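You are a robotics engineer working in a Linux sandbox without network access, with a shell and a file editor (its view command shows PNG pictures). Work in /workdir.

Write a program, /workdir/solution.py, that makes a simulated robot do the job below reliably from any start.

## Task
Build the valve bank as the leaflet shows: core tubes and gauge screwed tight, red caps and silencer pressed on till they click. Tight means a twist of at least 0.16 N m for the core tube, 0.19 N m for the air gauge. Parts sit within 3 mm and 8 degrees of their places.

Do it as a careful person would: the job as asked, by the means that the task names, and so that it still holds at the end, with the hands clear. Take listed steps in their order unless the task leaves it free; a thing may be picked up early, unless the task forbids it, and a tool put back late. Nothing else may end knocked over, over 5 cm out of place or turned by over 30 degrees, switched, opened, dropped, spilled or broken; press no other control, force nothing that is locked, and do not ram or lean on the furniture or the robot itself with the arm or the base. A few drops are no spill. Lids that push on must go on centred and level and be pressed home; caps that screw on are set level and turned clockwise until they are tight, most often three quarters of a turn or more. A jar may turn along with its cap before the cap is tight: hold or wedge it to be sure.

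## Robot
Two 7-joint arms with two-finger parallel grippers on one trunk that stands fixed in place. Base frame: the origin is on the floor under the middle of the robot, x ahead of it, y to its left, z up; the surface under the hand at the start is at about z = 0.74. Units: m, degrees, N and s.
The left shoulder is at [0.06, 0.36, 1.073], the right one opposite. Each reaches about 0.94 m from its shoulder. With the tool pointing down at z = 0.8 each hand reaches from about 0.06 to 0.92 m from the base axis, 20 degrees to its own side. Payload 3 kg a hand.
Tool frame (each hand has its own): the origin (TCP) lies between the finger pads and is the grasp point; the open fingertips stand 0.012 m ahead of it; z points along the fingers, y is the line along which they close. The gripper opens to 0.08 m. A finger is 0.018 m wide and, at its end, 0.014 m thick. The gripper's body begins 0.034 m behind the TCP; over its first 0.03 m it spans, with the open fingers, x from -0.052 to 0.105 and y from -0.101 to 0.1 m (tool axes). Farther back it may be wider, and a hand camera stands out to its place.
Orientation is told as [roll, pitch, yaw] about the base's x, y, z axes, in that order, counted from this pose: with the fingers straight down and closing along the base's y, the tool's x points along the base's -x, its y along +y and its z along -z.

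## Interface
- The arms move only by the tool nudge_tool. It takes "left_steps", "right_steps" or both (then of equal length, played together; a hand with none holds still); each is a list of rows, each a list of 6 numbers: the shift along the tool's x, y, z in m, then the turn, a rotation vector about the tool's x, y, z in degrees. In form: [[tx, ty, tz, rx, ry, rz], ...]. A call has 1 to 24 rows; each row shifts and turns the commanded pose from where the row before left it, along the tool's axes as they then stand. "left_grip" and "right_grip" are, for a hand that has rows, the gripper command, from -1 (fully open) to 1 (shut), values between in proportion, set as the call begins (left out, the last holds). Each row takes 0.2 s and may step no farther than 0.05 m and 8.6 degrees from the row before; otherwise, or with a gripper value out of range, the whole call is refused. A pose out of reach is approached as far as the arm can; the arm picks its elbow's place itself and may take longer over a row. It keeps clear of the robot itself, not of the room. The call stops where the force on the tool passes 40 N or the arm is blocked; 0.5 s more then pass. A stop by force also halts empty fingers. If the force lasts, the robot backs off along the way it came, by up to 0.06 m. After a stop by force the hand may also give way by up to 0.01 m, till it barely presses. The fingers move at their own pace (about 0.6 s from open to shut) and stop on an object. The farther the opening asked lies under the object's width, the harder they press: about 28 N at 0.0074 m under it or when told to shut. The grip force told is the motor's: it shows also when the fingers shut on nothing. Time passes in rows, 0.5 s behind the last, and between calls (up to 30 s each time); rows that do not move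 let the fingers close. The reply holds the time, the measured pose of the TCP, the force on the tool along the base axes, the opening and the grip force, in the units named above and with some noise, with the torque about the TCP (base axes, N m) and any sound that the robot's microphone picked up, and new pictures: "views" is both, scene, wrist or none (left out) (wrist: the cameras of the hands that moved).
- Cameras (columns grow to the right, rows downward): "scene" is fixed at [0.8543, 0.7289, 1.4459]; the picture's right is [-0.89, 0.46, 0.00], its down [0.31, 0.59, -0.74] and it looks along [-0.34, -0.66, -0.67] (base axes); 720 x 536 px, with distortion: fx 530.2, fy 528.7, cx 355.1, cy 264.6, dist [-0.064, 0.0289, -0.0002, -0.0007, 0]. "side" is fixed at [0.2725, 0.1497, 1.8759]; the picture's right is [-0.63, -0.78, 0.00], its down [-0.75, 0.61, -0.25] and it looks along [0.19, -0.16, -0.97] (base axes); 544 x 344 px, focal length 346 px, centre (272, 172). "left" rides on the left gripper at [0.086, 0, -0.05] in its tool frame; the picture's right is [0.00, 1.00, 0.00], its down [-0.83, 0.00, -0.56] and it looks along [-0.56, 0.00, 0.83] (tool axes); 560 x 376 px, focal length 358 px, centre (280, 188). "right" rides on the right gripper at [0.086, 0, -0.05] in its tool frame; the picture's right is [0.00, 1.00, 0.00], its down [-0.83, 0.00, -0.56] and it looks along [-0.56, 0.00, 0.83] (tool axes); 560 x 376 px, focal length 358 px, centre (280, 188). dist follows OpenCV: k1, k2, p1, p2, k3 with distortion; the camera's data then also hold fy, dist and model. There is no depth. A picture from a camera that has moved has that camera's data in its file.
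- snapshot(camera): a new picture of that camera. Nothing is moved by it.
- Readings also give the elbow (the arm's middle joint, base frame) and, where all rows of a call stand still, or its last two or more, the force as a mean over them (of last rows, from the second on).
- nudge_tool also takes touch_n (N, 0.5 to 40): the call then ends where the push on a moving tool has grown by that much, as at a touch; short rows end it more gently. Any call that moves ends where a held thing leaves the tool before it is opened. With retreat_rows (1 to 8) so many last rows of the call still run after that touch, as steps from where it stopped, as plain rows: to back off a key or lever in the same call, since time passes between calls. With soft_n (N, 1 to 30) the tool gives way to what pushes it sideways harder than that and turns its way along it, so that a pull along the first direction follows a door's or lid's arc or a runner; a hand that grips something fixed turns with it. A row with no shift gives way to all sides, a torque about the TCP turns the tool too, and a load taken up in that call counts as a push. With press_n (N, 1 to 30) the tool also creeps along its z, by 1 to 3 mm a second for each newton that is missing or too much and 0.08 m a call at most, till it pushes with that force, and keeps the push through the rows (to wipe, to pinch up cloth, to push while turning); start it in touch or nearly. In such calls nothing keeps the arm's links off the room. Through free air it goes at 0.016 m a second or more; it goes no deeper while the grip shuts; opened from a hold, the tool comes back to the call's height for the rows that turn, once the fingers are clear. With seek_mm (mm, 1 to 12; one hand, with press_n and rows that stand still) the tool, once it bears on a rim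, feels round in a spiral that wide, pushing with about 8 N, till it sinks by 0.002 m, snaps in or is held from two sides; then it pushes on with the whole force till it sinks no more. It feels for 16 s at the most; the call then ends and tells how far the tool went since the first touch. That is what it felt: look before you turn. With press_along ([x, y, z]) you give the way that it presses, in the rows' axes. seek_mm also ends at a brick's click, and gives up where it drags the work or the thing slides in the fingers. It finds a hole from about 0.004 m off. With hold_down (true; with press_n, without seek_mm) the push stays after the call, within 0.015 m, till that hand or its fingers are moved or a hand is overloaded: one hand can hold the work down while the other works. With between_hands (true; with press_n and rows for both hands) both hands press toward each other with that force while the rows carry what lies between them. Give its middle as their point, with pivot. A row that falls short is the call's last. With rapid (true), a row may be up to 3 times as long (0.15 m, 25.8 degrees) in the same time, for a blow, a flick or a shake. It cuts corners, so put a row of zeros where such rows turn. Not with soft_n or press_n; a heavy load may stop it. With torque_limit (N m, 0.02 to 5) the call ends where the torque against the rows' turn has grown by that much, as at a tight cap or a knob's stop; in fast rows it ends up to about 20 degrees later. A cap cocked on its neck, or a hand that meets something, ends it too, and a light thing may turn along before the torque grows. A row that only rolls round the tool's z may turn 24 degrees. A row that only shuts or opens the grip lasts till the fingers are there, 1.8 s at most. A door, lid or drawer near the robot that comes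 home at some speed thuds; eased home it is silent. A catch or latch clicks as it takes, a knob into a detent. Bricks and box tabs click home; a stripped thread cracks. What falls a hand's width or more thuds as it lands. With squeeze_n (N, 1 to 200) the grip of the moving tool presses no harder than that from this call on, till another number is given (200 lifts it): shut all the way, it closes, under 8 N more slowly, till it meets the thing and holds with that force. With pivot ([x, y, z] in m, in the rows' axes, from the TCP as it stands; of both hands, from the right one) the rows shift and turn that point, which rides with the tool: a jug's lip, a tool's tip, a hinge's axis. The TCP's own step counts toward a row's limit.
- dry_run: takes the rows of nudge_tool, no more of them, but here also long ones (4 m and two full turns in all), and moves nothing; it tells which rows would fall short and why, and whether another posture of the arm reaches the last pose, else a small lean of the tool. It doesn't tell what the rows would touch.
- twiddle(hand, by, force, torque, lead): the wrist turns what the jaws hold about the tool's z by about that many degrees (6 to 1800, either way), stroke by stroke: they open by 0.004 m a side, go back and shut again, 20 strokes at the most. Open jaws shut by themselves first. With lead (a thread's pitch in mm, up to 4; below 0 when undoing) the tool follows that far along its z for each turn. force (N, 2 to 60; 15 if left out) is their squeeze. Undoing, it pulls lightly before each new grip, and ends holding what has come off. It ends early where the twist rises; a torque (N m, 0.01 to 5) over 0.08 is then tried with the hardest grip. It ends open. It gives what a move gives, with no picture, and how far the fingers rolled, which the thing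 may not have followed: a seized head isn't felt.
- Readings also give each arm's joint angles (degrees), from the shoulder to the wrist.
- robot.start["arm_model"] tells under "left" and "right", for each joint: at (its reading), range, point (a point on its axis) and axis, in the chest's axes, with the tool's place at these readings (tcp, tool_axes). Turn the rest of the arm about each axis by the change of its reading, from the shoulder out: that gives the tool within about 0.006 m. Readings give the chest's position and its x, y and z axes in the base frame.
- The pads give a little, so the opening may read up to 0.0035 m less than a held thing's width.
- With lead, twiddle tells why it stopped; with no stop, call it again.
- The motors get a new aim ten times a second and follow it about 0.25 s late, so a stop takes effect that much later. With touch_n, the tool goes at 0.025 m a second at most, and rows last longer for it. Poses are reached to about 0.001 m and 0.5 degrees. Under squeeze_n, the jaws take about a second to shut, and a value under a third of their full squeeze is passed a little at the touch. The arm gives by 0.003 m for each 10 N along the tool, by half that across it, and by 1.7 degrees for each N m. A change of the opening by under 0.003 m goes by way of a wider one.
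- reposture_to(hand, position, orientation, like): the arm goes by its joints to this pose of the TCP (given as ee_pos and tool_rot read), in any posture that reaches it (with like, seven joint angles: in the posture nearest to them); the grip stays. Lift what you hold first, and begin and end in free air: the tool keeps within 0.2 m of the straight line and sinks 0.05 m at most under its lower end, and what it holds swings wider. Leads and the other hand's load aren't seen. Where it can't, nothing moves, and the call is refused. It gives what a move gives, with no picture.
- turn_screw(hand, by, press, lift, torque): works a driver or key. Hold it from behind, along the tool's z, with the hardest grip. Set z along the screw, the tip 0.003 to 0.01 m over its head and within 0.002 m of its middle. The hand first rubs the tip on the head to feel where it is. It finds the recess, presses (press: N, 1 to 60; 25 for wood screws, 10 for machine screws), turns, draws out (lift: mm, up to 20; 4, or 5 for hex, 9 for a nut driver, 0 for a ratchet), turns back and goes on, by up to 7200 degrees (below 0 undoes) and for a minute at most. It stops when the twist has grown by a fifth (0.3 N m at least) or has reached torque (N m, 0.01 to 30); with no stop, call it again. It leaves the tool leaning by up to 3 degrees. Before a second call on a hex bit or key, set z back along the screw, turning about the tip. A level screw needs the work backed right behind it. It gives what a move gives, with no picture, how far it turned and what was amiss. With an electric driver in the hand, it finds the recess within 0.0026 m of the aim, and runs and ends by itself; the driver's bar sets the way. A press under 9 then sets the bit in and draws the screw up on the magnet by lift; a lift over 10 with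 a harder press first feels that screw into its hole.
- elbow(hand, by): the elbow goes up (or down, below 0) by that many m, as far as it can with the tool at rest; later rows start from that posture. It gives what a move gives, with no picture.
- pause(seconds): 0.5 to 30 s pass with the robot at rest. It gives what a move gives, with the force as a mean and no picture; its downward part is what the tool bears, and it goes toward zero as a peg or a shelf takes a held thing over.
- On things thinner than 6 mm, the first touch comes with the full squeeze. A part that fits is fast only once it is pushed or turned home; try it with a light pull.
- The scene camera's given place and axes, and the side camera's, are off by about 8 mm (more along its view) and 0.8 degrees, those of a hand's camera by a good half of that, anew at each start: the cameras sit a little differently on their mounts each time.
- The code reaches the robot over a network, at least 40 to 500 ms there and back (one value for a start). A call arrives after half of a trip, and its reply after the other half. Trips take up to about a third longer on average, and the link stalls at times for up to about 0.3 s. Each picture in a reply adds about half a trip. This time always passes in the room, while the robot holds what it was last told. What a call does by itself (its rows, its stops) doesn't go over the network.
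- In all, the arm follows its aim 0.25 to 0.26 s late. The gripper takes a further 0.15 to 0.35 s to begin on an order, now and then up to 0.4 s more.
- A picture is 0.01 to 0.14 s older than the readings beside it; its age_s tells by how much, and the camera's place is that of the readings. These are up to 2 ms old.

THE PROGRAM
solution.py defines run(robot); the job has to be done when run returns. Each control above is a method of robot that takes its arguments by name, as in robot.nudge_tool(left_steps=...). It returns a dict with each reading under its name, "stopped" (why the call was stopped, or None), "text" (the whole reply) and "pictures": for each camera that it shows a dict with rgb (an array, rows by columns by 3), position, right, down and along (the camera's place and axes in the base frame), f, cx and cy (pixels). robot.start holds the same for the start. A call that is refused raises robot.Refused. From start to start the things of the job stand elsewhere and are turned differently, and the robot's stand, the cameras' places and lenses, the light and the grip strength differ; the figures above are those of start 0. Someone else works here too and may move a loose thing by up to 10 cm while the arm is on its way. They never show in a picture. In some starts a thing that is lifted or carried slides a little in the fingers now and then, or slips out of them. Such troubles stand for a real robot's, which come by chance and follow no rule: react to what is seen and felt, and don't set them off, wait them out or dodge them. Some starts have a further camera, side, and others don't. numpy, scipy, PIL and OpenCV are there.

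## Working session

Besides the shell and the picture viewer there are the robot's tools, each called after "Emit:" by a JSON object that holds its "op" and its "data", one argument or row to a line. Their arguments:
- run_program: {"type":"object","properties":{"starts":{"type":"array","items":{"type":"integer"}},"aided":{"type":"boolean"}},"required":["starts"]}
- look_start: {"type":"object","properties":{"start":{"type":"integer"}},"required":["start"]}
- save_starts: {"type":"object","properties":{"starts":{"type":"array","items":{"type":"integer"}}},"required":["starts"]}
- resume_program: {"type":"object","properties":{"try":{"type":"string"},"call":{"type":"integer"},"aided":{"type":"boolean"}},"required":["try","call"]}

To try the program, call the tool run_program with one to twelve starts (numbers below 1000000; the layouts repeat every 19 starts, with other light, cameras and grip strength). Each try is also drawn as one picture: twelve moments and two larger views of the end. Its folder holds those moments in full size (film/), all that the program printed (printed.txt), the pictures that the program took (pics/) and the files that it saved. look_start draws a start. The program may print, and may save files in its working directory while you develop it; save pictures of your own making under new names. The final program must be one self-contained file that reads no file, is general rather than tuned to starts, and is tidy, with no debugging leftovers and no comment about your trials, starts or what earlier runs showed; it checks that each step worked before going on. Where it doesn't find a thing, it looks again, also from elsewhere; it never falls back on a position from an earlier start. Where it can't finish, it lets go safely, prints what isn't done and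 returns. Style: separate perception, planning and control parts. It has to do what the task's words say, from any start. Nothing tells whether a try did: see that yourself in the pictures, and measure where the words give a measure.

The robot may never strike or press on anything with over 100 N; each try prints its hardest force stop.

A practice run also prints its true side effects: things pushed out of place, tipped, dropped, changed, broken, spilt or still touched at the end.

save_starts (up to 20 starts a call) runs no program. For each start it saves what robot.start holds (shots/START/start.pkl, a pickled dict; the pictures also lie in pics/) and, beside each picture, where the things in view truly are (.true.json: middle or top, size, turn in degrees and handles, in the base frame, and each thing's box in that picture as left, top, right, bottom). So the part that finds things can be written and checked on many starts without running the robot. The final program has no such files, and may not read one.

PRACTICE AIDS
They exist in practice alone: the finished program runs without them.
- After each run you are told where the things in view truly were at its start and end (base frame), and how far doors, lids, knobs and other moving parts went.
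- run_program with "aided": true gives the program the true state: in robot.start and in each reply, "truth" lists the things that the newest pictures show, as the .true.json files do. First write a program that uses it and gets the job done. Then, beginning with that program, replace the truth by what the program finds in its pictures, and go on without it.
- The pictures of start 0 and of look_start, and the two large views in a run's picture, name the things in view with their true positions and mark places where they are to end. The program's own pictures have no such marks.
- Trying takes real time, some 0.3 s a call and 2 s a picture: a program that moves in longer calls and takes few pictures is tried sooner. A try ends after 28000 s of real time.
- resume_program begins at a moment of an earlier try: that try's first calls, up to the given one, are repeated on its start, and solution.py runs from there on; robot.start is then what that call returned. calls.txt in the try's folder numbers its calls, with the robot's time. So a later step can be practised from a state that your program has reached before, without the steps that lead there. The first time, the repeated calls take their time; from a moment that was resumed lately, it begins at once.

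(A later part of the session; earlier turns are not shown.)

```bash
cd /workdir; cat src/10_geometry.py src/20_shapes.py
```

```text
"""Builds the valve bank of the leaflet with two arms and their hand cameras.

The file has five sections: geometry, the shapes of the things, perception, planning, and control
with the job itself. Lengths are in metres, angles in degrees, poses are 4 x 4 matrices.
"""
import itertools
from dataclasses import dataclass, field, replace
from functools import cached_property

import cv2
import numpy as np
from scipy.optimize import least_squares
from scipy.spatial import ConvexHull
from scipy.spatial.transform import Rotation

# ======================================================================================
# Geometry
# ======================================================================================

MM = 0.001
UP = np.array([0.0, 0.0, 1.0])
FINGERS_DOWN = np.diag([-1.0, 1.0, -1.0])


def unit(v):
    return v / np.maximum(np.linalg.norm(v, axis=-1, keepdims=True), 1e-12)


def wrap(angle):
    return (angle + 180.0) % 360.0 - 180.0


def heading(v):
    return np.degrees(np.arctan2(v[1], v[0]))


def angle_between(a, b):
    return np.degrees(np.arccos(np.clip(unit(a) @ unit(b), -1.0, 1.0)))


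def turn(x=0.0, y=0.0, z=0.0):
    """Rotation matrix of a rotation vector in degrees."""
    return cv2.Rodrigues(np.radians([x, y, z]))[0]


def swing(a, b):
    """The least rotation that takes direction a to direction b."""
    axis = np.cross(a, b)
    if np.linalg.norm(axis) < 1e-9:
        axis = np.cross(a, [0.3, 0.5, 0.8])
    return turn(*unit(axis) * angle_between(a, b))


def pose(position=(0.0, 0.0, 0.0), rotation=np.eye(3)):
    T = np.eye(4)
    T[:3, :3], T[:3, 3] = rotation, position
    return T


def inverse(T):
    return pose(-T[:3, :3].T @ T[:3, 3], T[:3, :3].T)


def apply(T, points):
    return np.asarray(points) @ T[:3, :3].T + T[:3, 3]


def shifted(T, offset):
    return pose(T[:3, 3] + offset, T[:3, :3])


def at_height(T, z):
    return shifted(T, (z - T[2, 3]) * UP)


def attitude(yaw=0.0, pitch=0.0, roll=0.0):
    """Tool axes; with a pitch below zero the fingers point ahead and the camera rises."""
    return turn(z=yaw) @ turn(y=pitch) @ turn(x=roll) @ FINGERS_DOWN


def lean_and_spin(R):
    """Splits tool axes into a lean from the vertical (rotation vector) and a turn about it."""
    lean = swing(-UP, R[:, 2])
    return Rotation.from_matrix(lean).as_rotvec(degrees=True), heading(-(lean.T @ R)[:, 0])


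def flat_distance(a, b):
    return float(np.hypot(a[0] - b[0], a[1] - b[1]))


class Solid:
    """A convex body of one colour."""

    def __init__(self, corners, colour):
        hull = ConvexHull(corners)
        self.hull, self.colour = hull, colour
        self.corners = hull.points[hull.vertices]
        planes = hull.equations[np.unique(hull.equations.round(6), axis=0, return_index=True)[1]]
        self.normals, self.offsets = planes[:, :3], planes[:, 3]

    def distance(self, points):
        """How far points lie outside the nearest face's plane (below zero inside)."""
        return (points @ self.normals.T + self.offsets).max(axis=-1)

    def hides(self, points, eye):
        """Which of the points are behind this body, seen from the eye."""
        start = points @ self.normals.T + self.offsets + 0.3 * MM
        end = self.normals @ eye + self.offsets + 0.3 * MM
        share = start / np.where(start == end, 1e-12, start - end)
        enter = np.where(start > 0, np.where(end > 0, 2.0, share), 0.0).max(axis=1)
        leave = np.where((start <= 0) & (end > 0), share, 1.0).min(axis=1)
        return enter < leave

    def surface(self, spacing):
        """Evenly strewn surface points with their normals."""
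        a, b, c = (self.hull.points[self.hull.simplices[:, k]] for k in range(3))
        area = np.cumsum(np.linalg.norm(np.cross(b - a, c - a), axis=1) / 2)
        count = max(1, round(area[-1] / spacing ** 2))
        face = np.searchsorted(area, (np.arange(count) + 0.5) * area[-1] / count)
        s, t = ((np.arange(count)[:, None] * [0.7548777, 0.5698403] + 0.5) % 1).T[:, :, None]
        s = np.sqrt(s)
        return (1 - s) * a[face] + s * (1 - t) * b[face] + s * t * c[face], self.hull.equations[face, :3]

    def edges(self, spacing):
        """Rows of point, direction, the two faces' normals and length, along all edges."""
        rows, hull = [], self.hull
        for i, k in itertools.product(range(len(hull.simplices)), range(3)):
            j = hull.neighbors[i, k]
            n1, n2 = hull.equations[[i, j], :3]
            if i < j and n1 @ n2 < 0.9999:
                a, b = hull.points[np.delete(hull.simplices[i], k)]
                length = np.linalg.norm(b - a)
                count = max(1, round(length / spacing))
                rows += [[*a + (b - a) * (m + 0.5) / count, *unit(b - a), *n1, *n2, length / count]
                         for m in range(count)]
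        return np.array(rows)


def box(x, y, z, colour=None):
    """A box from its three ranges in millimetres."""
    return Solid(np.array(list(itertools.product(x, y, z))) * MM, colour)


def drum(profile, colour=None, at=(0, 0), sides=20):
    """A body of revolution about z from (radius, height) pairs in millimetres."""
    angles = np.arange(sides) * 2 * np.pi / sides
    rings = [(at[0] + r * np.cos(a), at[1] + r * np.sin(a), z) for r, z in profile for a in angles]
    return Solid(np.array(rings) * MM, colour)


class Shape:
    """A rigid thing made of solids, sampled for comparing with pictures and for clearance."""

    def __init__(self, *solids, spacing=2.5 * MM):
        self.solids, self.spacing = solids, spacing
        self.corners = np.vstack([s.corners for s in solids])
        self.middle = (self.corners.min(axis=0) + self.corners.max(axis=0)) / 2
        self.radius = np.linalg.norm(self.corners - self.middle, axis=1).max()

    def distance(self, points):
        return np.min([s.distance(points) for s in self.solids], axis=0)

    def hides(self, points, eye):
        return np.any([s.hides(points, eye) for s in self.solids], axis=0)

    @cached_property
    def surface(self):
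        """Points, normals and colours of the outer surface."""
        samples = [s.surface(self.spacing) for s in self.solids]
        points, normals = (np.vstack(column) for column in zip(*samples))
        colours = np.concatenate([[s.colour or 0] * len(p) for s, (p, _) in zip(self.solids, samples)])
        outer = self.distance(points + 0.1 * MM * normals) > 0
        return points[outer], normals[outer], colours[outer]

    @cached_property
    def edges(self):
        return np.vstack([s.edges(self.spacing) for s in self.solids])

    @cached_property
    def cloud(self):
        return np.vstack([self.surface[0], self.edges[::2, :3], self.corners])


# ======================================================================================
# The things
# ======================================================================================

STEEL, GREEN, RED, BRASS, BROWN, WOOD, BLACK, PALE = range(1, 9)
TABLE_Z = 0.740

PLUNGER = Shape(drum([(5.9, 0), (5.9, 0.8)], BLACK),
                drum([(5.8, 0.8), (5.8, 35.8), (4.2, 38)], STEEL), spacing=1.8 * MM)
TUBE = Shape(drum([(14.2, 0), (14.9, 1.5), (14.9, 11), (14.5, 12)], BRASS),
             drum([(8.5, 12), (8.5, 45.4), (7.5, 46.4)], STEEL),
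             drum([(4.9, 46.4), (4.9, 52.4), (4.5, 53.6)], STEEL))
COIL = Shape(box((-14.7, 14.7), (-14.7, 14.7), (0, 32.4), BLACK),
             box((14.7, 59.7), (-9.3, 9.3), (14, 28.8), BLACK),
             box((40.2, 48.8), (-4.3, 4.3), (28.8, 29), BRASS),
             box((49, 55), (-3, 3), (0, 14), BRASS),
             drum([(8.9, 32.4), (8.9, 32.5)], BLACK), spacing=3 * MM)
CAP = Shape(drum([(11.8, 0), (12, 12.5), (10, 14)], RED))
GAUGE = Shape(drum([(4.5, 0), (4.5, 20)], BRASS),
              drum([(20.5, 20), (20.5, 37.8)], BLACK, sides=28),
              drum([(19, 37.8), (19, 38)], PALE, sides=28), spacing=3 * MM)
SILENCER = Shape(drum([(3.5, 0), (3.5, 12)], BRASS),
                 drum([(8.5, 12), (8.5, 17)], BRASS),
                 drum([(8, 17), (8, 42), (6.5, 44)], BROWN), spacing=2 * MM)

SEATS = (90 * MM, 30 * MM, -30 * MM, -90 * MM)
COLLAR_Z = 38.3 * MM
MANIFOLD = Shape(box((-40, 70), (-195, 195), (0, 8), PALE),
                 box((-25, 25), (-172, 172), (8, 36), PALE),
                 box((42, 62), (-115, 115), (8, 60), PALE),
                 *(drum([(9.25, 36), (9.25, 42)], BRASS, (0, y / MM)) for y in SEATS),
                 *(box((-35, -25), (y / MM - 6, y / MM + 6), (15, 27)) for y in SEATS), spacing=4 * MM)
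BLOCK = Shape(box((-25, 25), (-80, 80), (0, 22), WOOD), spacing=4 * MM)
LEAFLET = Shape(Solid(np.array([(x + back, y, z) for x, z in ((0, 0), (152, 252)) for back in (0, 5)
                                for y in (-210, 210)]) * MM, PALE),
                box((5, 200), (-210, 210), (0, 4)), spacing=10 * MM)


def tipped(angle):
    """The direction in a round part that is up when its axis leans by the angle."""
    return np.sin(np.radians(angle)), 0.0, np.cos(np.radians(angle))


@dataclass(frozen=True, eq=False)
class Kind:
    """A kind of part. rests lists the directions in it that can be up, the right way first."""
    name: str
    shape: Shape
    count: int
    telltale: int
    rests: tuple
    round: bool = True


PLUNGERS = Kind("plunger", PLUNGER, 4, STEEL, (tipped(0), tipped(90), tipped(180)))
TUBES = Kind("core tube", TUBE, 4, BRASS, (tipped(0), tipped(100), tipped(90)))
GAUGES = Kind("gauge", GAUGE, 1, BLACK, (tipped(0), tipped(51), tipped(90), tipped(180)))
COILS = Kind("coil", COIL, 4, BLACK, ((0, 0, 1), (0, 1, 0), (0, -1, 0), (0, 0, -1), (1, 0, 0)), round=False)
CAPS = Kind("cap", CAP, 4, RED, (tipped(0), tipped(180), tipped(90)))
SILENCERS = Kind("silencer", SILENCER, 1, BROWN, (tipped(0), tipped(90), tipped(180)))
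KINDS = (COILS, GAUGES, CAPS, TUBES, SILENCERS, PLUNGERS)


def finger(side, gap):
    """One finger, in the tool's frame."""
    inner = gap / MM / 2
    outline = [(inner, 12), (inner + 14.5, 12), (inner + 15, -8), (inner + 26, -24), (inner + 26, -34),
               (inner, -34)]
    return Solid(np.array([(x, side * y, z) for y, z in outline for x in (-9.5, 9.5)]) * MM, BLACK)
```

```bash
cd /workdir; cat src/30_perception.py
```

```text
# ======================================================================================
# Perception
# ======================================================================================

TABLE_COLOUR = np.array([100.0, 131.0, 110.0], np.float32)
CAMERA_MOUNT = pose([0.086, 0.0, -0.05],
                    np.array([[0, 1, 0], [-0.8267, 0, -0.5627], [-0.5627, 0, 0.8267]]).T)


def ramp(x, low, high):
    return np.clip((x - low) / (high - low), 0.0, 1.0)


def blur(image, sigma):
    return cv2.GaussianBlur(image, (0, 0), sigma)


def sample(image, uv):
    """Bilinear values of a picture at the pixel positions uv (..., 2); zero outside it."""
    flat = np.ascontiguousarray(uv, np.float32).reshape(-1, uv.shape[-2], 2)
    values = cv2.remap(image, flat, None, cv2.INTER_LINEAR)
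    return values.reshape(uv.shape[:-1] + image.shape[2:])


@dataclass
class Calibration:
    """What is learnt about a hand camera: how it really sits, and its colour balance."""
    mount: np.ndarray = field(default_factory=CAMERA_MOUNT.copy)
    gain: np.ndarray = field(default_factory=lambda: np.ones(3, np.float32))


class View:
    """One picture of a hand camera, with its colours and edges."""

    def __init__(self, picture, tcp, gap, calibration):
        axes = np.column_stack([picture["right"], picture["down"], picture["along"]])
        u, _, vt = np.linalg.svd(axes @ CAMERA_MOUNT[:3, :3].T)
        self.tool, self.gap, self.calibration = pose(tcp, u @ vt), gap, calibration
        self.focal, self.centre = picture["f"], np.array([picture["cx"], picture["cy"]]) - 0.5
        rgb = picture["rgb"].astype(np.float32)
        red, green, blue = np.log(rgb + 1).transpose(2, 0, 1)
        table = (red + blue - 2 * green < -0.3) & (red - green < -0.15) & (blue - green < 0.03)
        if table.mean() > 0.1:
            calibration.gain = TABLE_COLOUR / np.median(rgb[table], axis=0)
        self.rgb = rgb * calibration.gain

    @property
    def camera(self):
        return self.tool @ self.calibration.mount

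    def project(self, points, frame=np.eye(4)):
        """Pixels and depths of points given in a frame, or in each of a stack of frames."""
        T = inverse(self.camera) @ frame
        local = points @ np.swapaxes(T[..., :3, :3], -1, -2) + T[..., None, :3, 3]
        depth = np.maximum(local[..., 2], 5 * MM)
        return local[..., :2] / depth[..., None] * self.focal + self.centre, depth

    def on_plane(self, uv, z):
        """Where the rays through pixels meet the level plane at height z."""
        camera, flat = self.camera, (np.asarray(uv) - self.centre) / self.focal
        rays = flat @ camera[:3, :2].T + camera[:3, 2]
        return camera[:3, 3] + rays * ((z - camera[2, 3]) / np.minimum(rays[..., 2:], -0.02))

    def shows(self, thing):
        (uv,), (depth,) = self.project(thing.middle[None])
        return depth > 30 * MM and (abs(uv - self.centre) < self.centre + 0.5 * thing.shape.radius * self.focal / depth).all()

    def outline(self, solids, frame, margin=0):
        """Mask of the pixels that solids cover."""
        mask = np.zeros(self.rgb.shape[:2], np.uint8)
        for solid in solids:
            uv, depth = self.project(solid.corners, frame)
            if depth.max() > 5 * MM:
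                cv2.fillConvexPoly(mask, cv2.convexHull(uv.round().astype(np.int32)), 1)
        return cv2.dilate(mask, np.ones((2 * margin + 1,) * 2, np.uint8)) > 0

    @cached_property
    def clear(self):
        """1 where the hand's own fingers are not in the way."""
        mask = ~self.outline([finger(side, self.gap) for side in (-1, 1)], self.tool, margin=8)
        mask[[0, -1]] = mask[:, [0, -1]] = False
        return mask.astype(np.float32)

    @cached_property
    def colours(self):
        """For each colour, how surely each pixel has it."""
        rgb = blur(self.rgb, 0.6)
        red, green, blue = np.log(rgb + 8).transpose(2, 0, 1)
        warmth, yellow, light = red - green, green - blue, rgb.max(axis=2)
        is_red = ramp(warmth - 0.8 * yellow, 0.1, 0.4)
        is_green = ramp(-warmth, 0.08, 0.18) * ramp(light, 28, 45)
        is_warm = ramp(warmth + 0.6 * yellow, 0.1, 0.3) * ramp(warmth, -0.15, 0.0) * (1 - is_red)
        neutral = np.clip(1 - is_red - is_green - is_warm, 0, 1)
        return {RED: is_red, GREEN: is_green, STEEL: neutral,
                BRASS: is_warm * ramp(yellow, 0.2, 0.45),
                BROWN: is_warm * ramp(warmth, 0.05, 0.22) * ramp(yellow, 0.2, 0.4),
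                WOOD: is_warm * ramp(yellow, 0.62, 0.5),
                BLACK: neutral * ramp(light, 85, 55), PALE: neutral * ramp(light, 45, 75)}

    @cached_property
    def edges(self):
        """Edge strength against the surroundings, as the cosine and sine of twice the direction."""
        logs = np.log(blur(self.rgb, 0.7) + 12)
        level = logs.mean(axis=2, keepdims=True)
        channels = np.concatenate([level, 1.5 * (logs - level)], axis=2)
        dx, dy = (cv2.Scharr(channels, cv2.CV_32F, *order) / 32 for order in ((1, 0), (0, 1)))
        xx, yy, xy = (dx * dx).sum(axis=2), (dy * dy).sum(axis=2), (dx * dy).sum(axis=2)
        strength = np.sqrt(xx + yy) + 1e-6
        scale = 1 / (strength * (1.5 * blur(strength, 2.5) + 0.25 * strength + 0.012))
        return np.dstack([(yy - xx) * scale, -2 * xy * scale])

    @cached_property
    def broad_edges(self):
        return 1.5 * blur(self.edges, 1.8)


def collar_marks(view):
    """Middles of the brass blobs that have a collar's size."""
    brass = cv2.resize(view.colours[BRASS], None, fx=3, fy=3, interpolation=cv2.INTER_CUBIC) > 0.5
    marks = []
    for contour in cv2.findContours(brass.astype(np.uint8), cv2.RETR_EXTERNAL, cv2.CHAIN_APPROX_NONE)[0]:
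        hull = cv2.convexHull(contour)
        moments = cv2.moments(hull)
        if moments["m00"] < 400 or hull.min() < 3 or (hull.max(axis=0) > np.array(brass.shape[::-1]) - 4).any():
            continue
        rim = view.on_plane((hull[:, 0] + 0.5) / 3 - 0.5, TABLE_Z + COLLAR_Z)[:, :2]
        narrow, wide = sorted(cv2.minAreaRect(rim.astype(np.float32))[1])
        if 16 * MM < narrow < 22 * MM and wide < 30 * MM and cv2.contourArea(contour) > 0.85 * moments["m00"]:
            marks.append((np.array([moments["m10"], moments["m01"]]) / moments["m00"] + 0.5) / 3 - 0.5)
    return np.reshape(marks, (-1, 2))


def find_manifold(views):
    """The manifold's rough pose, from the evenest row of four collars; None if there is none."""
    best, found = 10 * MM, None
    for view in views:
        spots = view.on_plane(collar_marks(view), TABLE_Z + COLLAR_Z)
        for right, left in itertools.permutations(spots, 2):
            row = left - right
            error = abs(np.linalg.norm(row) - (SEATS[0] - SEATS[-1])) / 2 + sum(
                np.linalg.norm(spots - right - row * k / 3, axis=1).min() for k in (1, 2))
            if row[1] > 0 and error < best:
                best, found = error, at_height(pose((left + right) / 2, turn(z=heading(row) - 90)), TABLE_Z)
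    return found


def calibrate(views, manifold):
    """Adjusts the hands' calibrations and the manifold's pose together to the collars as seen.

    Returns the pose and the typical error left, in pixels."""
    collars = np.array([[0, y, COLLAR_Z] for y in SEATS])
    hands = list({id(view.calibration): view.calibration for view in views}.values())
    sightings = []
    for view in views:
        marks = collar_marks(view)
        for uv, spot in zip(marks, view.on_plane(marks, TABLE_Z + COLLAR_Z)):
            misses = np.linalg.norm(apply(manifold, collars) - spot, axis=1)
            if misses.min() < 25 * MM:
                sightings.append((view, collars[[misses.argmin()]], uv))
    spread = np.tile([6 * MM] * 3 + [0.6] * 3, len(hands))

    def adopt(x):
        for hand, values in zip(hands, (x[3:] * spread).reshape(-1, 6)):
            hand.mount = CAMERA_MOUNT @ pose(values[:3], turn(*values[3:]))
        return manifold @ pose([x[0] * MM, x[1] * MM, 0], turn(z=x[2]))

    def errors(x):
        frame = adopt(x)
        return np.concatenate([view.project(point, frame)[0][0] - uv for view, point, uv in sightings]
                              + [0.1 * x[3:]])

    fit = least_squares(errors, np.zeros(3 + len(spread)), loss="soft_l1", f_scale=0.3)
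    return adopt(fit.x), np.median(abs(fit.fun[:2 * len(sightings)]))


@dataclass(eq=False)
class Thing:
    shape: Shape
    pose: np.ndarray
    kind: Kind = None
    score: float = 0.0

    @property
    def middle(self):
        return apply(self.pose, self.shape.middle)

    @property
    def cloud(self):
        return apply(self.pose, self.shape.cloud)

    def hides(self, points, eye):
        back = inverse(self.pose)
        return self.shape.hides(apply(back, points), apply(back, eye))

    def depth_in(self, other):
        """How deeply it cuts into another thing; below zero if it doesn't."""
        return -other.shape.distance(apply(inverse(other.pose), self.cloud)).min()

    def screens(self, other, eye):
        """Whether it may stand between the eye and another thing."""
        ray = other.middle - eye
        nearest = eye + ray * np.clip((self.middle - eye) @ ray / (ray @ ray), 0, 1)
        return np.linalg.norm(self.middle - nearest) < self.shape.radius + other.shape.radius


class Sighting:
    """The surface and the edges of a thing that a view ought to show."""

    def __init__(self, thing, view, others=()):
        shape, eye = thing.shape, view.camera[:3, 3]
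        local_eye = apply(inverse(thing.pose), eye)
        screens = [other for other in others if other.screens(thing, eye)]

        def in_sight(points):
            world = apply(thing.pose, points)
            seen = sample(view.clear, view.project(world)[0]) > 0.9
            for other in screens:
                seen &= ~other.hides(world, eye)
            return seen

        points, normals, colours = shape.surface
        rays = unit(local_eye - points)
        facing = (rays * normals).sum(axis=1)
        mirrors_room = (2 * facing[:, None] * normals - rays) @ thing.pose[2, :3] > 0.4
        keep = (facing > 0.15) & (colours > 0) & ((colours != STEEL) | mirrors_room)
        keep[keep] = ~shape.hides(points[keep], local_eye)
        points, colours, area = points[keep], colours[keep], facing[keep] / max(facing[keep].sum(), 1e-9)
        seen = in_sight(points) if len(points) else np.zeros(0, bool)
        self.patches = [(colour, points[seen & (colours == colour)], area[seen & (colours == colour)])
                        for colour in set(colours[seen])]
        self.area = area[seen].sum()

        edges = shape.edges
        rays = unit(local_eye - edges[:, :3])
        first, second = ((rays * edges[:, k:k + 3]).sum(axis=1) > 0 for k in (6, 9))
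        crease = (edges[:, 6:9] * edges[:, 9:12]).sum(axis=1) < 0.8
        weight = np.where(first != second, 1.0, 0.4 * (first & crease)) * edges[:, 12]
        keep = weight > 0
        keep[keep] = ~shape.hides(edges[keep, :3], local_eye)
        edges = edges[keep]
        step = np.diff([view.project(edges[:, :3] + k * MM * edges[:, 3:6], thing.pose)[0] for k in (0, 1)], axis=0)[0]
        weight = weight[keep] * np.linalg.norm(step, axis=1)
        seen = in_sight(edges[:, :3])
        weight, twice = weight[seen] / weight.sum(), 2 * np.arctan2(step[seen, 1], step[seen, 0])
        self.view, self.lines, self.share = view, edges[seen, :3], weight.sum()
        self.expected = np.column_stack([np.cos(twice), np.sin(twice)]) * weight[:, None]
        self.sharpness = 1 / (np.linalg.norm(thing.middle - eye) + 0.1) ** 2

    def colour_fit(self, poses):
        return sum(((2 * sample(self.view.colours[colour], self.view.project(points, poses)[0]) - 1) @ area
                    for colour, points, area in self.patches), np.zeros(len(poses)))

    def edge_fit(self, poses, broad):
        found = sample(self.view.broad_edges if broad else self.view.edges, self.view.project(self.lines, poses)[0])
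        return np.einsum("hnk,nk->h", found, self.expected)


class Match:
    """Rates poses close to a thing's own by how well they agree with several views."""

    def __init__(self, thing, views, others=(), most=4):
        views = sorted((view for view in views if view.shows(thing)),
                       key=lambda view: np.linalg.norm(view.camera[:3, 3] - thing.middle))
        sightings = (Sighting(thing, view, others) for view in views)
        self.sightings = list(itertools.islice((s for s in sightings if s.share > 0.3), most))

    def fits(self, poses, broad=False):
        """The agreement in colour and in edges, each about 1 at best."""
        colour = sum(s.sharpness * s.colour_fit(poses) for s in self.sightings)
        edge = sum(s.sharpness * s.edge_fit(poses, broad) for s in self.sightings)
        return (colour / max(sum(s.sharpness * s.area for s in self.sightings), 1e-9),
                edge / sum(s.sharpness * s.share for s in self.sightings))

    def rate(self, poses, broad=False):
        colour, edge = self.fits(poses, broad)
        return (0.5 if broad else 0.25) * colour + edge


def moved(thing, steps):
    """The thing's pose after each of the steps (shift, then turn about its middle)."""
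    poses = np.tile(np.eye(4), (len(steps), 1, 1))
    turns = Rotation.from_rotvec(steps[:, 3:] / thing.shape.radius).as_matrix()
    poses[:, :3, :3] = turns @ thing.pose[:3, :3]
    poses[:, :3, 3] = turns @ (thing.pose[:3, 3] - thing.middle) + thing.middle + steps[:, :3]
    return poses


def refine(thing, views, others, freedoms, strides=(3, 1.5, 0.8, 0.4, 0.2)):
    """Climbs from a thing's pose to the best one nearby, along the given rows of freedoms."""
    combinations = np.array([c for c in itertools.product((0, -1, 1), repeat=len(freedoms))
                             if np.count_nonzero(c) <= 2])
    thing, match = replace(thing, score=-1.0), None
    for stride in strides:
        if match is None or stride > 0.5:
            match = Match(thing, views, others)
        if not match.sightings:
            return replace(thing, score=-1.0)
        for _ in range(6):
            poses = moved(thing, combinations @ freedoms * stride * MM)
            rates = match.rate(poses, broad=stride > 1)
            thing.pose, thing.score = poses[rates.argmax()], rates.max()
            if rates.argmax() == 0:
                break
    return thing


CELL = 2 * MM
MAP_CORNER = np.array([0.1, -0.9])
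MAP_SIZE = (600, 900)
SLIDE, SLIDE_AND_TURN = np.eye(6)[[0, 1]], np.eye(6)[[0, 1, 5]]


def cell_of(points):
    cells = np.clip(((points[..., :2] - MAP_CORNER) / CELL).round().astype(int), 0, np.array(MAP_SIZE) - 1)
    return cells[..., 0], cells[..., 1]


def colour_map(views, colour, z):
    """A map of the level plane at z: the most that any view shows of a colour there."""
    cells = np.dstack([*np.indices(MAP_SIZE) * CELL + MAP_CORNER[:, None, None], np.full(MAP_SIZE, z)])
    maps = []
    for view in views:
        uv, depth = view.project(cells)
        maps.append(sample(view.colours[colour] * view.clear, uv) * (depth > 0.02))
    return np.max(maps, axis=0)


def place_of(cells):
    """Points of the table from (column, row) positions in a map."""
    return np.insert(np.asarray(cells, float)[..., ::-1] * CELL + MAP_CORNER, 2, TABLE_Z, axis=-1)


class Scene:
    """What is known of the table and the things on it."""

    def __init__(self, manifold, views):
        self.manifold = Thing(MANIFOLD, manifold)
        self.loose, self.fitted = [], []
        green = cv2.morphologyEx(np.uint8(colour_map(views, GREEN, TABLE_Z) > 0.7), cv2.MORPH_OPEN, np.ones((7, 7)))
        _, labels, stats, _ = cv2.connectedComponentsWithStats(green)
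        wide = np.flatnonzero(stats[1:, cv2.CC_STAT_AREA] * CELL ** 2 > 0.02) + 1
        rim = cv2.convexHull(cv2.findNonZero(np.uint8(np.isin(labels, wide))))
        self.inland = cv2.distanceTransform(cv2.fillConvexPoly(np.zeros_like(green), rim, 1), cv2.DIST_L2, 5) * CELL
        self.far_edge = place_of(rim[:, 0])[:, 0].max()
        self.leaflets = self.find_leaflet(green, views)
        self.blocks = self.find_blocks(views)
        self.heights = np.full(MAP_SIZE, TABLE_Z)
        for thing in [self.manifold, *self.blocks]:
            for solid in thing.shape.solids:
                corners = apply(thing.pose, solid.corners)
                footprint = cv2.convexHull(np.column_stack(cell_of(corners)[::-1]).astype(np.int32))
                cv2.fillConvexPoly(self.heights, footprint, corners[:, 2].max())

    @property
    def fixtures(self):
        return [self.manifold, *self.blocks, *self.leaflets, *self.fitted]

    @property
    def things(self):
        return self.fixtures + self.loose

    def find_leaflet(self, green, views):
        """The leaflet is a wide patch of the table that is never seen green, with green around it."""
        front, side = np.linspace(-0.2, 0.2, 21), np.linspace(0.01, 0.09, 5)
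        around = np.array([(-0.012, y, 0) for y in front] + [(x, y, 0) for x in side for y in (-0.222, 0.222)])
        within = np.array([(0.012, y, 0) for y in front] + [(x, y, 0) for x in side for y in (-0.198, 0.198)])
        offsets = np.array(list(itertools.product(np.arange(0.08, 0.45, 0.008), np.arange(-0.4, 0.4, 0.008), [0])))
        spots = (self.manifold.pose[:3, 3] + offsets)[:, None]
        best, guess = 0.5, None
        for yaw in range(-30, 31, 2):
            R = turn(z=yaw)
            contrast = (green[cell_of(spots + around @ R.T)].mean(axis=1)
                        - green[cell_of(spots + within @ R.T)].mean(axis=1))
            contrast *= self.inland[cell_of(spots[:, 0])] > 0.03
            if contrast.max() > best:
                best, guess = contrast.max(), pose(spots[contrast.argmax(), 0], R)
        return [] if guess is None else [refine(Thing(LEAFLET, guess), views, [], SLIDE_AND_TURN, (6, 3, 1.5, 0.8))]

    def find_blocks(self, views):
        wood = np.uint8(colour_map(views, WOOD, TABLE_Z + 0.022) * (1 - colour_map(views, GREEN, TABLE_Z + 0.022)) > 0.5)
        wood = cv2.morphologyEx(wood, cv2.MORPH_CLOSE, np.ones((7, 7))) * (self.inland > 0)
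        wood = cv2.morphologyEx(wood, cv2.MORPH_OPEN, np.ones((9, 9)))
        blocks = []
        for contour in cv2.findContours(wood, cv2.RETR_EXTERNAL, cv2.CHAIN_APPROX_SIMPLE)[0]:
            if 0.004 < cv2.contourArea(contour) * CELL ** 2 < 0.016:
                corners = place_of(cv2.boxPoints(cv2.minAreaRect(contour)))
                long_side = max(corners[1] - corners[0], corners[2] - corners[1], key=np.linalg.norm)
                guess = Thing(BLOCK, pose(corners.mean(axis=0), turn(z=heading(long_side) - 90)))
                blocks.append(refine(guess, views, [], SLIDE_AND_TURN, (6, 3, 1.5, 0.8)))
        return [block for block in blocks if block.score > 0.3]

    def resting(self, kind, rotation, spots):
        """Poses of a part that lies so, with its middle over each of the spots."""
        corners = (kind.shape.corners - kind.shape.middle) @ rotation.T
        poses = np.tile(pose(rotation=rotation), (len(spots), 1, 1))
        poses[:, :2, 3] = spots[:, :2]
        poses[:, 2, 3] = self.heights[cell_of(spots)] - corners[:, 2].min()
        poses[:, :3, 3] -= rotation @ kind.shape.middle
        return poses

    def search(self, kind, up, spot, views, others):
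        """The best fit of a part with the given side up, within some 20 mm of a spot."""
        steps = np.arange(-6, 7) * min(3.5 * MM, kind.shape.radius / 7)
        spots = spot + np.array(list(itertools.product(steps, steps, [0])))
        turns = not kind.round or abs(up[2]) < 0.99
        guesses = []
        for yaw in range(0, 360, 15) if turns else [0]:
            poses = self.resting(kind, turn(z=yaw) @ swing(np.array(up, float), UP), spots)
            lowest = poses[:, 2, 3] < poses[:, 2, 3].min() + 10 * MM
            probe = np.flatnonzero(lowest)[np.linalg.norm(spots[lowest] - spot, axis=1).argmin()]
            match = Match(Thing(kind.shape, poses[probe]), views, others, most=3)
            if match.sightings:
                rates = match.rate(poses, broad=True)
                guesses.append(Thing(kind.shape, poses[rates.argmax()], kind, rates.max()))
        guesses = sorted(guesses, key=lambda guess: -guess.score)[:3]
        fits = [refine(guess, views, others, SLIDE_AND_TURN if turns else SLIDE) for guess in guesses
                if guess.score > max(0.3, guesses[0].score - 0.15)]
        return [fit for fit in fits if all(fit.depth_in(other) < 3 * MM for other in others
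                                           if np.linalg.norm(fit.middle - other.middle)
                                           < fit.shape.radius + other.shape.radius)]

    def identify(self, kinds, spot, views, others):
        """The part of those kinds that fits best near a spot; other rests are tried if upright fits badly."""
        fits = [fit for kind in kinds for fit in self.search(kind, kind.rests[0], spot, views, others)]
        if max((fit.score for fit in fits), default=0) < SURE:
            fits += [fit for kind in kinds for up in kind.rests[1:]
                     for fit in self.search(kind, up, spot, views, others)]
        return max(fits, key=lambda fit: fit.score, default=None)

    def traces(self, colour, views):
        """Blobs of a colour that no known thing accounts for, the largest first: (view, pixel, spot)."""
        found = []
        for view in views:
            mask = view.colours[colour] * view.clear
            for thing in self.things:
                if colour != RED or thing.kind is CAPS or thing.shape is LEAFLET:
                    mask = mask * ~view.outline(thing.shape.solids, thing.pose, margin=3)
            scale = view.focal / (view.camera[2, 3] - TABLE_Z) * 0.8
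            density = blur(mask, (3 if colour == STEEL else 5) * MM * scale)
            peaks = (density == cv2.dilate(density, np.ones((9, 9)))) & (density > 0.3)
            uv = np.argwhere(peaks)[:, ::-1]
            spots = view.on_plane(uv, TABLE_Z + 0.02)
            found += [(density[v, u], view, (u, v), spot) for (u, v), spot in zip(uv, spots)
                      if self.inland[cell_of(spot)] > 8 * MM and np.linalg.norm(spot - view.camera[:3, 3]) < 0.55]
        return [trace[1:] for trace in sorted(found, key=lambda trace: -trace[0])]

    def discover(self, views):
        """Adds the parts that the views show and that are not known yet."""
        for colour in (BLACK, RED, BRASS, BROWN, STEEL):
            kinds = [kind for kind in KINDS if kind.telltale == colour or {kind.telltale, colour} == {BRASS, BROWN}]
            tried = []
            for view, (u, v), spot in self.traces(colour, views):
                if any(flat_distance(spot, other) < 15 * MM for other in tried) or any(
                        view.outline(part.shape.solids, part.pose, margin=2)[v, u] for part in self.loose
                        if flat_distance(spot, part.middle) < 0.08):
                    continue
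                tried.append(spot)
                part = self.identify(kinds, spot, views, self.things)
                DEBUG(colour, spot, part)
                if part and part.score > LIKELY:
                    self.loose.append(part)


SURE, LIKELY = 0.66, 0.5
```

```bash
cd /workdir; cat src/40_planning.py src/50_control.py; echo ------; cat dev/lib.py dev/data.py dev/t4.py dev/xlib.py; echo -----; cat dev/c1.py; ls runs runs/009_start19
```

```text
# ======================================================================================
# Planning
# ======================================================================================

@dataclass(frozen=True)
class Hand:
    """What one arm can reach."""
    name: str
    side: int

    @property
    def shoulder(self):
        return np.array([0.06, 0.36 * self.side, 1.073])

    def easy_spin(self, position):
        """The tool's yaw at which the last joint stands in the middle of its range."""
        return heading(position - self.shoulder) - 45 * self.side

    def spin(self, T):
        middle = self.easy_spin(T[:3, 3])
        return middle + wrap(lean_and_spin(T[:3, :3])[1] - middle)

    def path(self, start, end, stride, swivel=7.5):
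        """Poses along a straight line; the tool turns the way round that the last joint allows."""
        a, b = (np.r_[T[:3, 3], lean_and_spin(T[:3, :3])[0], self.spin(T)] for T in (start, end))
        turning = np.linalg.norm((b - a)[3:5]) + abs(b - a)[6]
        count = int(np.ceil(max(np.linalg.norm((b - a)[:3]) / stride, turning / swivel, 1e-6)))
        return [pose(v[:3], turn(*v[3:6]) @ attitude(v[6])) for v in np.linspace(a, b, count + 1)]


HANDS = (Hand("left", 1), Hand("right", -1))


# ======================================================================================
# Control
# ======================================================================================

STILL = [0.0] * 6
MOST_ROWS = 24
SHUT = -1.0


def row_between(a, b):
    step = inverse(a) @ b
    return [*map(float, step[:3, 3]), *map(float, Rotation.from_matrix(step[:3, :3]).as_rotvec(degrees=True))]


class Rig:
    """The robot, its newest reply and its two arms."""

    def __init__(self, robot):
        self.robot, self.reply = robot, robot.start
        self.arms = [Arm(self, hand) for hand in HANDS]

    def call(self, name, **arguments):
        self.reply = getattr(self.robot, name)(**arguments)
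        return self.reply


class Arm:
    """Moves one arm by poses in the base frame; goal is the pose that it is held at."""

    def __init__(self, rig, hand):
        self.rig, self.hand, self.name = rig, hand, hand.name
        self.calibration = Calibration()
        self.goal = self.pose

    def reading(self, name):
        return np.array(self.rig.reply[f"{self.name}_{name}"])

    @property
    def pose(self):
        roll, pitch, yaw = self.reading("tool_rot")
        return pose(self.reading("ee_pos"), attitude(yaw, pitch, roll))

    @property
    def gap(self):
        return float(self.reading("finger_gap"))

    def nudge(self, rows, opening=None, **options):
        """Plays rows and returns why they were stopped, or None."""
        if opening is not None:
            options[f"{self.name}_grip"] = float(np.clip(1 - opening / 0.04, -1, 1))
        return self.rig.call("nudge_tool", **{f"{self.name}_steps": rows}, **options)["stopped"]

    def move(self, target, stride=0.04, rest=0, **options):
        """Goes straight to a pose and returns why it was stopped short, or None."""
        path = self.hand.path(self.goal, target, stride)
        rows = [row_between(a, b) for a, b in zip(path, path[1:])] + [STILL] * rest
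        for first in range(0, len(rows), MOST_ROWS):
            stop = self.nudge(rows[first:first + MOST_ROWS], **options)
            if stop:
                self.goal = self.pose
                return stop
        self.goal = target
        if np.linalg.norm(self.pose[:3, 3] - target[:3, 3]) > 4 * MM:
            self.goal = self.pose
        return None

    def settle(self, target, tolerance=0.4 * MM, tries=5):
        """Goes to a pose and works off the error that friction in the joints leaves."""
        for _ in range(tries):
            stop = self.move(target, rest=1)
            error = self.pose @ inverse(target)
            miss = self.pose[:3, 3] - target[:3, 3]
            twist = Rotation.from_matrix(error[:3, :3]).as_rotvec(degrees=True)
            if stop or (np.linalg.norm(miss * [1, 1, 0.5]) < tolerance and np.linalg.norm(twist) < 0.6):
                return stop
            self.goal = pose(target[:3, 3] + 0.6 * miss, turn(*0.6 * twist) @ target[:3, :3])
        return None

    def grip(self, opening, **options):
        self.nudge([STILL], opening, **options)

    def look(self):
        """A picture of the hand's camera, taken at rest."""
        self.nudge([STILL], views="wrist")
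        picture = self.rig.reply["pictures"][self.name]
        return View(picture, self.reading("ee_pos"), self.gap, self.calibration)
------
import sys,glob; sys.path.insert(0,'/workdir/dev')
from data import *
for _f in sorted(glob.glob('/workdir/src/[1-4]*.py')): exec(compile(open(_f).read(),_f,'exec'))
def views_of(D):
    cal={'left':Calibration(),'right':Calibration()}; V=[]
    for d in D['data']:
        h=d['hand']; v=View(d['pic'],d['read'][h+'_ee_pos'],d['read'][h+'_finger_gap'],cal[h]); v.tag=d['tag']; v.hand=h; v.truth=d['truth']; V.append(v)
    return V,cal
def prepared(f):
    D=loadrun(f); V,cal=views_of(D)
    M=find_manifold([v for v in V if v.tag=='survey'])
    M,err=calibrate([v for v in V if v.tag!='close'],M)
    return D,V,cal,M,err
def bgr(v): return np.ascontiguousarray(np.clip(v.rgb,0,255).astype(np.uint8)[...,::-1])
import os,pickle
def cached(f):
    D=loadrun(f); V,cal=views_of(D); c=f.replace('data.pkl','cal.pkl')
    if os.path.exists(c):
        M,m=pickle.load(open(c,'rb'))
        for h in cal: cal[h].mount=m[h]
    else:
        M,err=calibrate([v for v in V if v.tag!='close'],find_manifold([v for v in V if v.tag=='survey']))
        pickle.dump((M,{h:cal[h].mount for h in cal}),open(c,'wb'))
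    return D,V,cal,M
SH={'valve plunger':'PLUNGER','core tube':'TUBE','valve coil':'COIL','coil cap':'CAP','air gauge':'GAUGE','exhaust silencer':'SILENCER'}
def true_thing(t):
    c=np.array(t['centre']); R=np.eye(3); 
    if t['name']=='valve coil':
        R=turn(z=t['yaw']+90); c=c-R[:,0]*0.0225
    return Thing(globals()[SH[t['name']]],pose([c[0],c[1],t['foot_top_z'][0]],R))
def draw(im,v,th,col=(0,255,255),s=1,o=(0,0),others=()):
    S=Sighting(th,v,others)
    if len(S.lines):
        for u in (v.project(S.lines,th.pose)[0]+0.5-o)*s-0.5: cv2.circle(im,tuple(np.round(u*16).astype(int).tolist()),10,col,-1,cv2.LINE_AA,4)
def crop(v,th,size=110,s=3,col=(255,0,255)):
    c=v.project(th.middle[None])[0][0]; o=np.clip(np.round(c-size/2).astype(int),0,[560-size,376-size])
    im=cv2.resize(bgr(v)[o[1]:o[1]+size,o[0]:o[0]+size],None,fx=s,fy=s,interpolation=cv2.INTER_CUBIC); draw(im,v,th,col,s,o); return im
XY=np.eye(6)[[0,1]]; XYA=np.eye(6)[[0,1,5]]
import pickle,cv2,numpy as np,glob,sys
sys.path.insert(0,'/workdir/dev')
from mont import montage
from scipy.spatial.transform import Rotation as Rot
def loadrun(f):
    D=pickle.load(open(f,'rb'))
    for d in D['data']:
        d['pic']['rgb']=cv2.imdecode(np.frombuffer(d['pic'].pop('png'),np.uint8),1)[...,::-1].copy()
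    return D
RUNS=sorted(glob.glob('/workdir/runs/009_start*/data.pkl'))
exec(open('/workdir/dev/lib.py').read())
import time
NAME={'valve plunger':'plunger','core tube':'core tube','valve coil':'coil','coil cap':'cap','air gauge':'gauge','exhaust silencer':'silencer'}
fails=[]
def DEBUG(colour,spot,part):
    if not part or part.score<=LIKELY: fails.append((colour,spot[:2].round(2).tolist(),part and round(float(part.score),2)))
def tilt(p): return round(angle_between(p.pose[:3,2],UP))
if __name__=='__main__':
  for k in map(int,sys.argv[1:]):
    f=RUNS[k]; D,V,cal,M=cached(f); W=[v for v in V if v.tag!='close']; t=time.time(); fails.clear()
    sc=Scene(M,[v for v in W if v.tag=='survey']); t1=time.time()-t; sc.discover(W)
    print(f[-20:-9],round(t1,1),round(time.time()-t,1),'far',round(sc.far_edge,3),[(apply(inverse(M),b.pose[:3,3])[:2].round(3).tolist(),round(wrap(heading(b.pose[:,0]))),round(float(b.score),2)) for b in sc.leaflets+sc.blocks])
    truth=list(V[0].truth); out={}
    for p in sc.loose:
        m=[t for t in truth if NAME[t['name']]==p.kind.name and flat_distance(t['centre'],p.middle)<0.01]
        if m: truth.remove(m[0]); out.setdefault(p.kind.name,[]).append('%.2f/%.1f'%(p.score,flat_distance(m[0]['centre'],p.middle)*1000)+('t%d'%tilt(p) if tilt(p) else ''))
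        else: out.setdefault(p.kind.name,[]).append('?%.2f@%s t%d'%(p.score,p.middle.round(3),tilt(p)))
    print('  ',out); print('   missed',[(t['name'],t['centre']) for t in truth]); print('   fails',len(fails),fails[:14])
    pickle.dump([(p.kind.name,p.pose) for p in sc.loose],open(f.replace('data.pkl','found.pkl'),'wb'))


import pickle
DATA=[]
_look=Arm.look
def look(self,tag=''):
    v=_look(self); r=self.rig.reply; p=dict(r['pictures'][self.name]); p['png']=cv2.imencode('.png',p.pop('rgb')[...,::-1])[1].tobytes()
    DATA.append(dict(tag=tag,hand=self.name,pic=p,read={k:x for k,x in r.items() if k not in('pictures','truth')},truth=r.get('truth')))
    return v
Arm.look=look
def save(): pickle.dump(dict(data=DATA),open('data.pkl','wb'))
def show(a,tag=''):
    l=a.rig.reply; h=a.name
    extra=[x[:150] for x in l['text'].split('\n') if not x.startswith(('left_','right_','chest','time_s')) and 'allow a turn' not in x]
    return f"{tag} t={l['time_s']:.0f} p={l[h+'_ee_pos']} r={l[h+'_tool_rot']} F={l[h+'_ft_force']} T={l[h+'_ft_torque']} gap={l[h+'_finger_gap']} gf={l[h+'_grip_force']} ".replace(', ',' ')+' '.join(extra)
LOG=open('log.txt','w')
def log(*a): print(*a,file=LOG,flush=True)
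def tool(x,y,z,yaw=0,pitch=0,roll=0): return pose([x,y,z],attitude(yaw,pitch,roll))
def near(rig,name,xy):
    L=[t for t in rig.reply['truth'] if t['name']==name]
    return min(L,key=lambda t:flat_distance(t['centre'],xy)) if L else None
def quick_cal(rig,arms):
    for a in rig.arms: a.move(tool(0.33,0.52*a.hand.side,1.05))
    V=[]; M=None
    for a in arms:
        s=a.hand.side
        a.move(tool(0.48,0,1.0)); V.append(a.look('survey')); M=find_manifold(V); C=M[:2,3]
        for yaw,z,off in((0,0.93,0),(-90,0.90,0),(-160,0.92,0),(50,0.91,0.02),(0,0.86,0.06)):
            a.move(tool(C[0],C[1]+off*s,z,yaw*s)); V.append(a.look('cal'))
        a.move(tool(0.5,0.3*s,0.95)); a.move(tool(0.33,0.52*s,1.05))
    return calibrate(V,M)[0]
def roll(deg,per=24,lead=0.0):
    n=int(np.ceil(abs(deg)/per)); return [[0,0,lead*deg/n/360,0,0,deg/n]]*n
-----
import cv2
DATA=[]
def keep(g,h,tag):
    r=g.last; p=dict(r['pictures'][h]); p['png']=cv2.imencode('.png',p['rgb'][...,::-1])[1].tobytes()
    rgb=p.pop('rgb')
    DATA.append(dict(tag=tag,hand=h,pic=p,read={k:v for k,v in r.items() if k not in('pictures','truth')},truth=r.get('truth')))
    return dict(p,rgb=rgb)
def look(g,h,p,R,tag,grip=None):
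    g.move(h,p,R,still=2,views='wrist',grip=grip)
    if h not in g.last['pictures']: g.still(h,views='wrist')
    return keep(g,h,tag)
def backp(p,uv,z):
    R=np.c_[p['right'],p['down'],p['along']]; d=R@np.r_[(np.array(uv)-[p['cx']-.5,p['cy']-.5])/p['f'],1]
    o=np.array(p['position']); t=(z-o[2])/d[2]; return o+d*t,t
def collars(p):
    im=cv2.GaussianBlur(p['rgb'].astype(np.float32),(0,0),0.7)+2
    ch=im/im.sum(2,keepdims=True); m=ch[...,1]-np.maximum(ch[...,0],ch[...,2]*0.9)>0.04
    tab=np.median(im[m],axis=0); im=im/tab*[80,122,96]
    y=((im[...,0]>im[...,1]*0.98)&(im[...,2]<0.66*im[...,0])&(im[...,1]>0.65*im[...,0])).astype(np.uint8)
    y=cv2.morphologyEx(y,cv2.MORPH_CLOSE,np.ones((3,3)))
    out=[]
    for c in cv2.findContours(y,cv2.RETR_EXTERNAL,cv2.CHAIN_APPROX_NONE)[0]:
        hl=cv2.convexHull(c); M=cv2.moments(hl)
        if M['m00']<20: continue
        X,t=backp(p,(M['m10']/M['m00'],M['m01']/M['m00']),0.779); w=np.ptp(hl[:,0,0])*t/p['f']
        if 0.013<w<0.026: out.append(X[:2])
    return out
def manifold(pics):
    best=(0,None)
    for p in pics:
        P=np.array(collars(p))
        for a in P:
            for b in P:
                d=b-a
                if not(0.165<np.linalg.norm(d)<0.195 and d[1]>0.1): continue
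                e=sum(np.linalg.norm(P-(a+d*k/3),axis=1).min() for k in(1,2))
                s=1/(e+0.002)
                if e<0.012 and s>best[0]: best=(s,(a+b)/2)
    return best[1]
def run(robot):
    g=Rig(robot); pics=[]
    for h,s in(('right',-1),('left',1)): g.move(h,[0.33,0.52*s,1.05],rot(0),grip=1)
    print('shut',g.last['left_grip_force'],g.last['right_grip_force'])
    print(robot.dry_run(left_steps=[[-0.3,0,0.2,0,0,0],[-0.5,0,0,0,0,0]])) if abs(robot.start['left_ee_pos'][0]-0.52)<0.004 else 0
    C=None; known=[]
    for h,s in(('left',1),('right',-1)):
        for x,y in((0.33,0.47),(0.33,0.15),(0.48,0.0),(0.63,0.15),(0.63,0.47)):
            pics.append(look(g,h,[x,y*s,1.0],rot(0),'survey',grip=-1))
            for t in g.last['truth']:
                if not any(t['name']==k['name'] and np.linalg.norm(np.subtract(t['centre'],k['centre']))<0.004 for k in known): known.append(t)
        g.move(h,[0.33,0.52*s,1.05],rot(0))
    C=manifold(pics); print('C',C,len(known))
    for h,s in(('left',1),('right',-1)):
        if C is not None:
            for yaw,pitch,z,off in((0,0,0.93,(0,0)),(-90,0,0.90,(0,0)),(-160,0,0.92,(0,0)),(-90,-12,0.95,(0,0.06)),(50,0,0.91,(0,0.02)),(0,20,0.88,(0.02,0.045)),(0,0,0.86,(0,0.06))):
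                look(g,h,[C[0]+off[0],C[1]+off[1]*s,z],rot(yaw*s,pitch),'cal')
        g.move(h,[0.55,0.3*s,0.95],rot(0))
        mine=[t for t in known if t['centre'][1]*s>0 and np.hypot(t['centre'][0]-0.06,t['centre'][1]-0.36*s)<0.78]
        rng=np.random.default_rng(int(robot.start['left_ee_pos'][0]*1e4))
        for t in sorted(mine,key=lambda t:t['centre'][0]):
            x,y,_=t['centre']; yaw=rng.uniform(-100,50)*s
            z=rng.choice([0.83,0.85,0.88]) if x<0.72 or abs(y)>0.35 else 0.88
            if x>0.72 and abs(y)<0.35: yaw=0; x-=0.03
            if C is not None and abs(x-C[0])<0.15 and abs(y-C[1])<0.3: z=max(z,0.85)
            g.move(h,[x,y,0.89],rot(yaw))
            look(g,h,[x,y,z],rot(yaw),'close',grip=op(0.05))
            g.move(h,[x,y,0.89])
        g.move(h,[0.5,0.45*s,0.95],rot(0),grip=-1); g.move(h,[0.33,0.52*s,1.05],rot(0))
    pickle.dump(dict(data=DATA,known=known,C=C,arm=robot.start['arm_model']),open('data.pkl','wb'))
runs:
002_start0
003_start0
004_start0
005_start0
006_start0
007_start0
008_start0
008_start13
008_start17
009_start19
009_start21
009_start24
009_start27
009_start29
009_start32
009_start34
009_start36
009_start37
010_start19
010_start37

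runs/009_start19:
cal.pkl
calls.txt
data.pkl
film.png
found.pkl
printed.txt
solution.py
```

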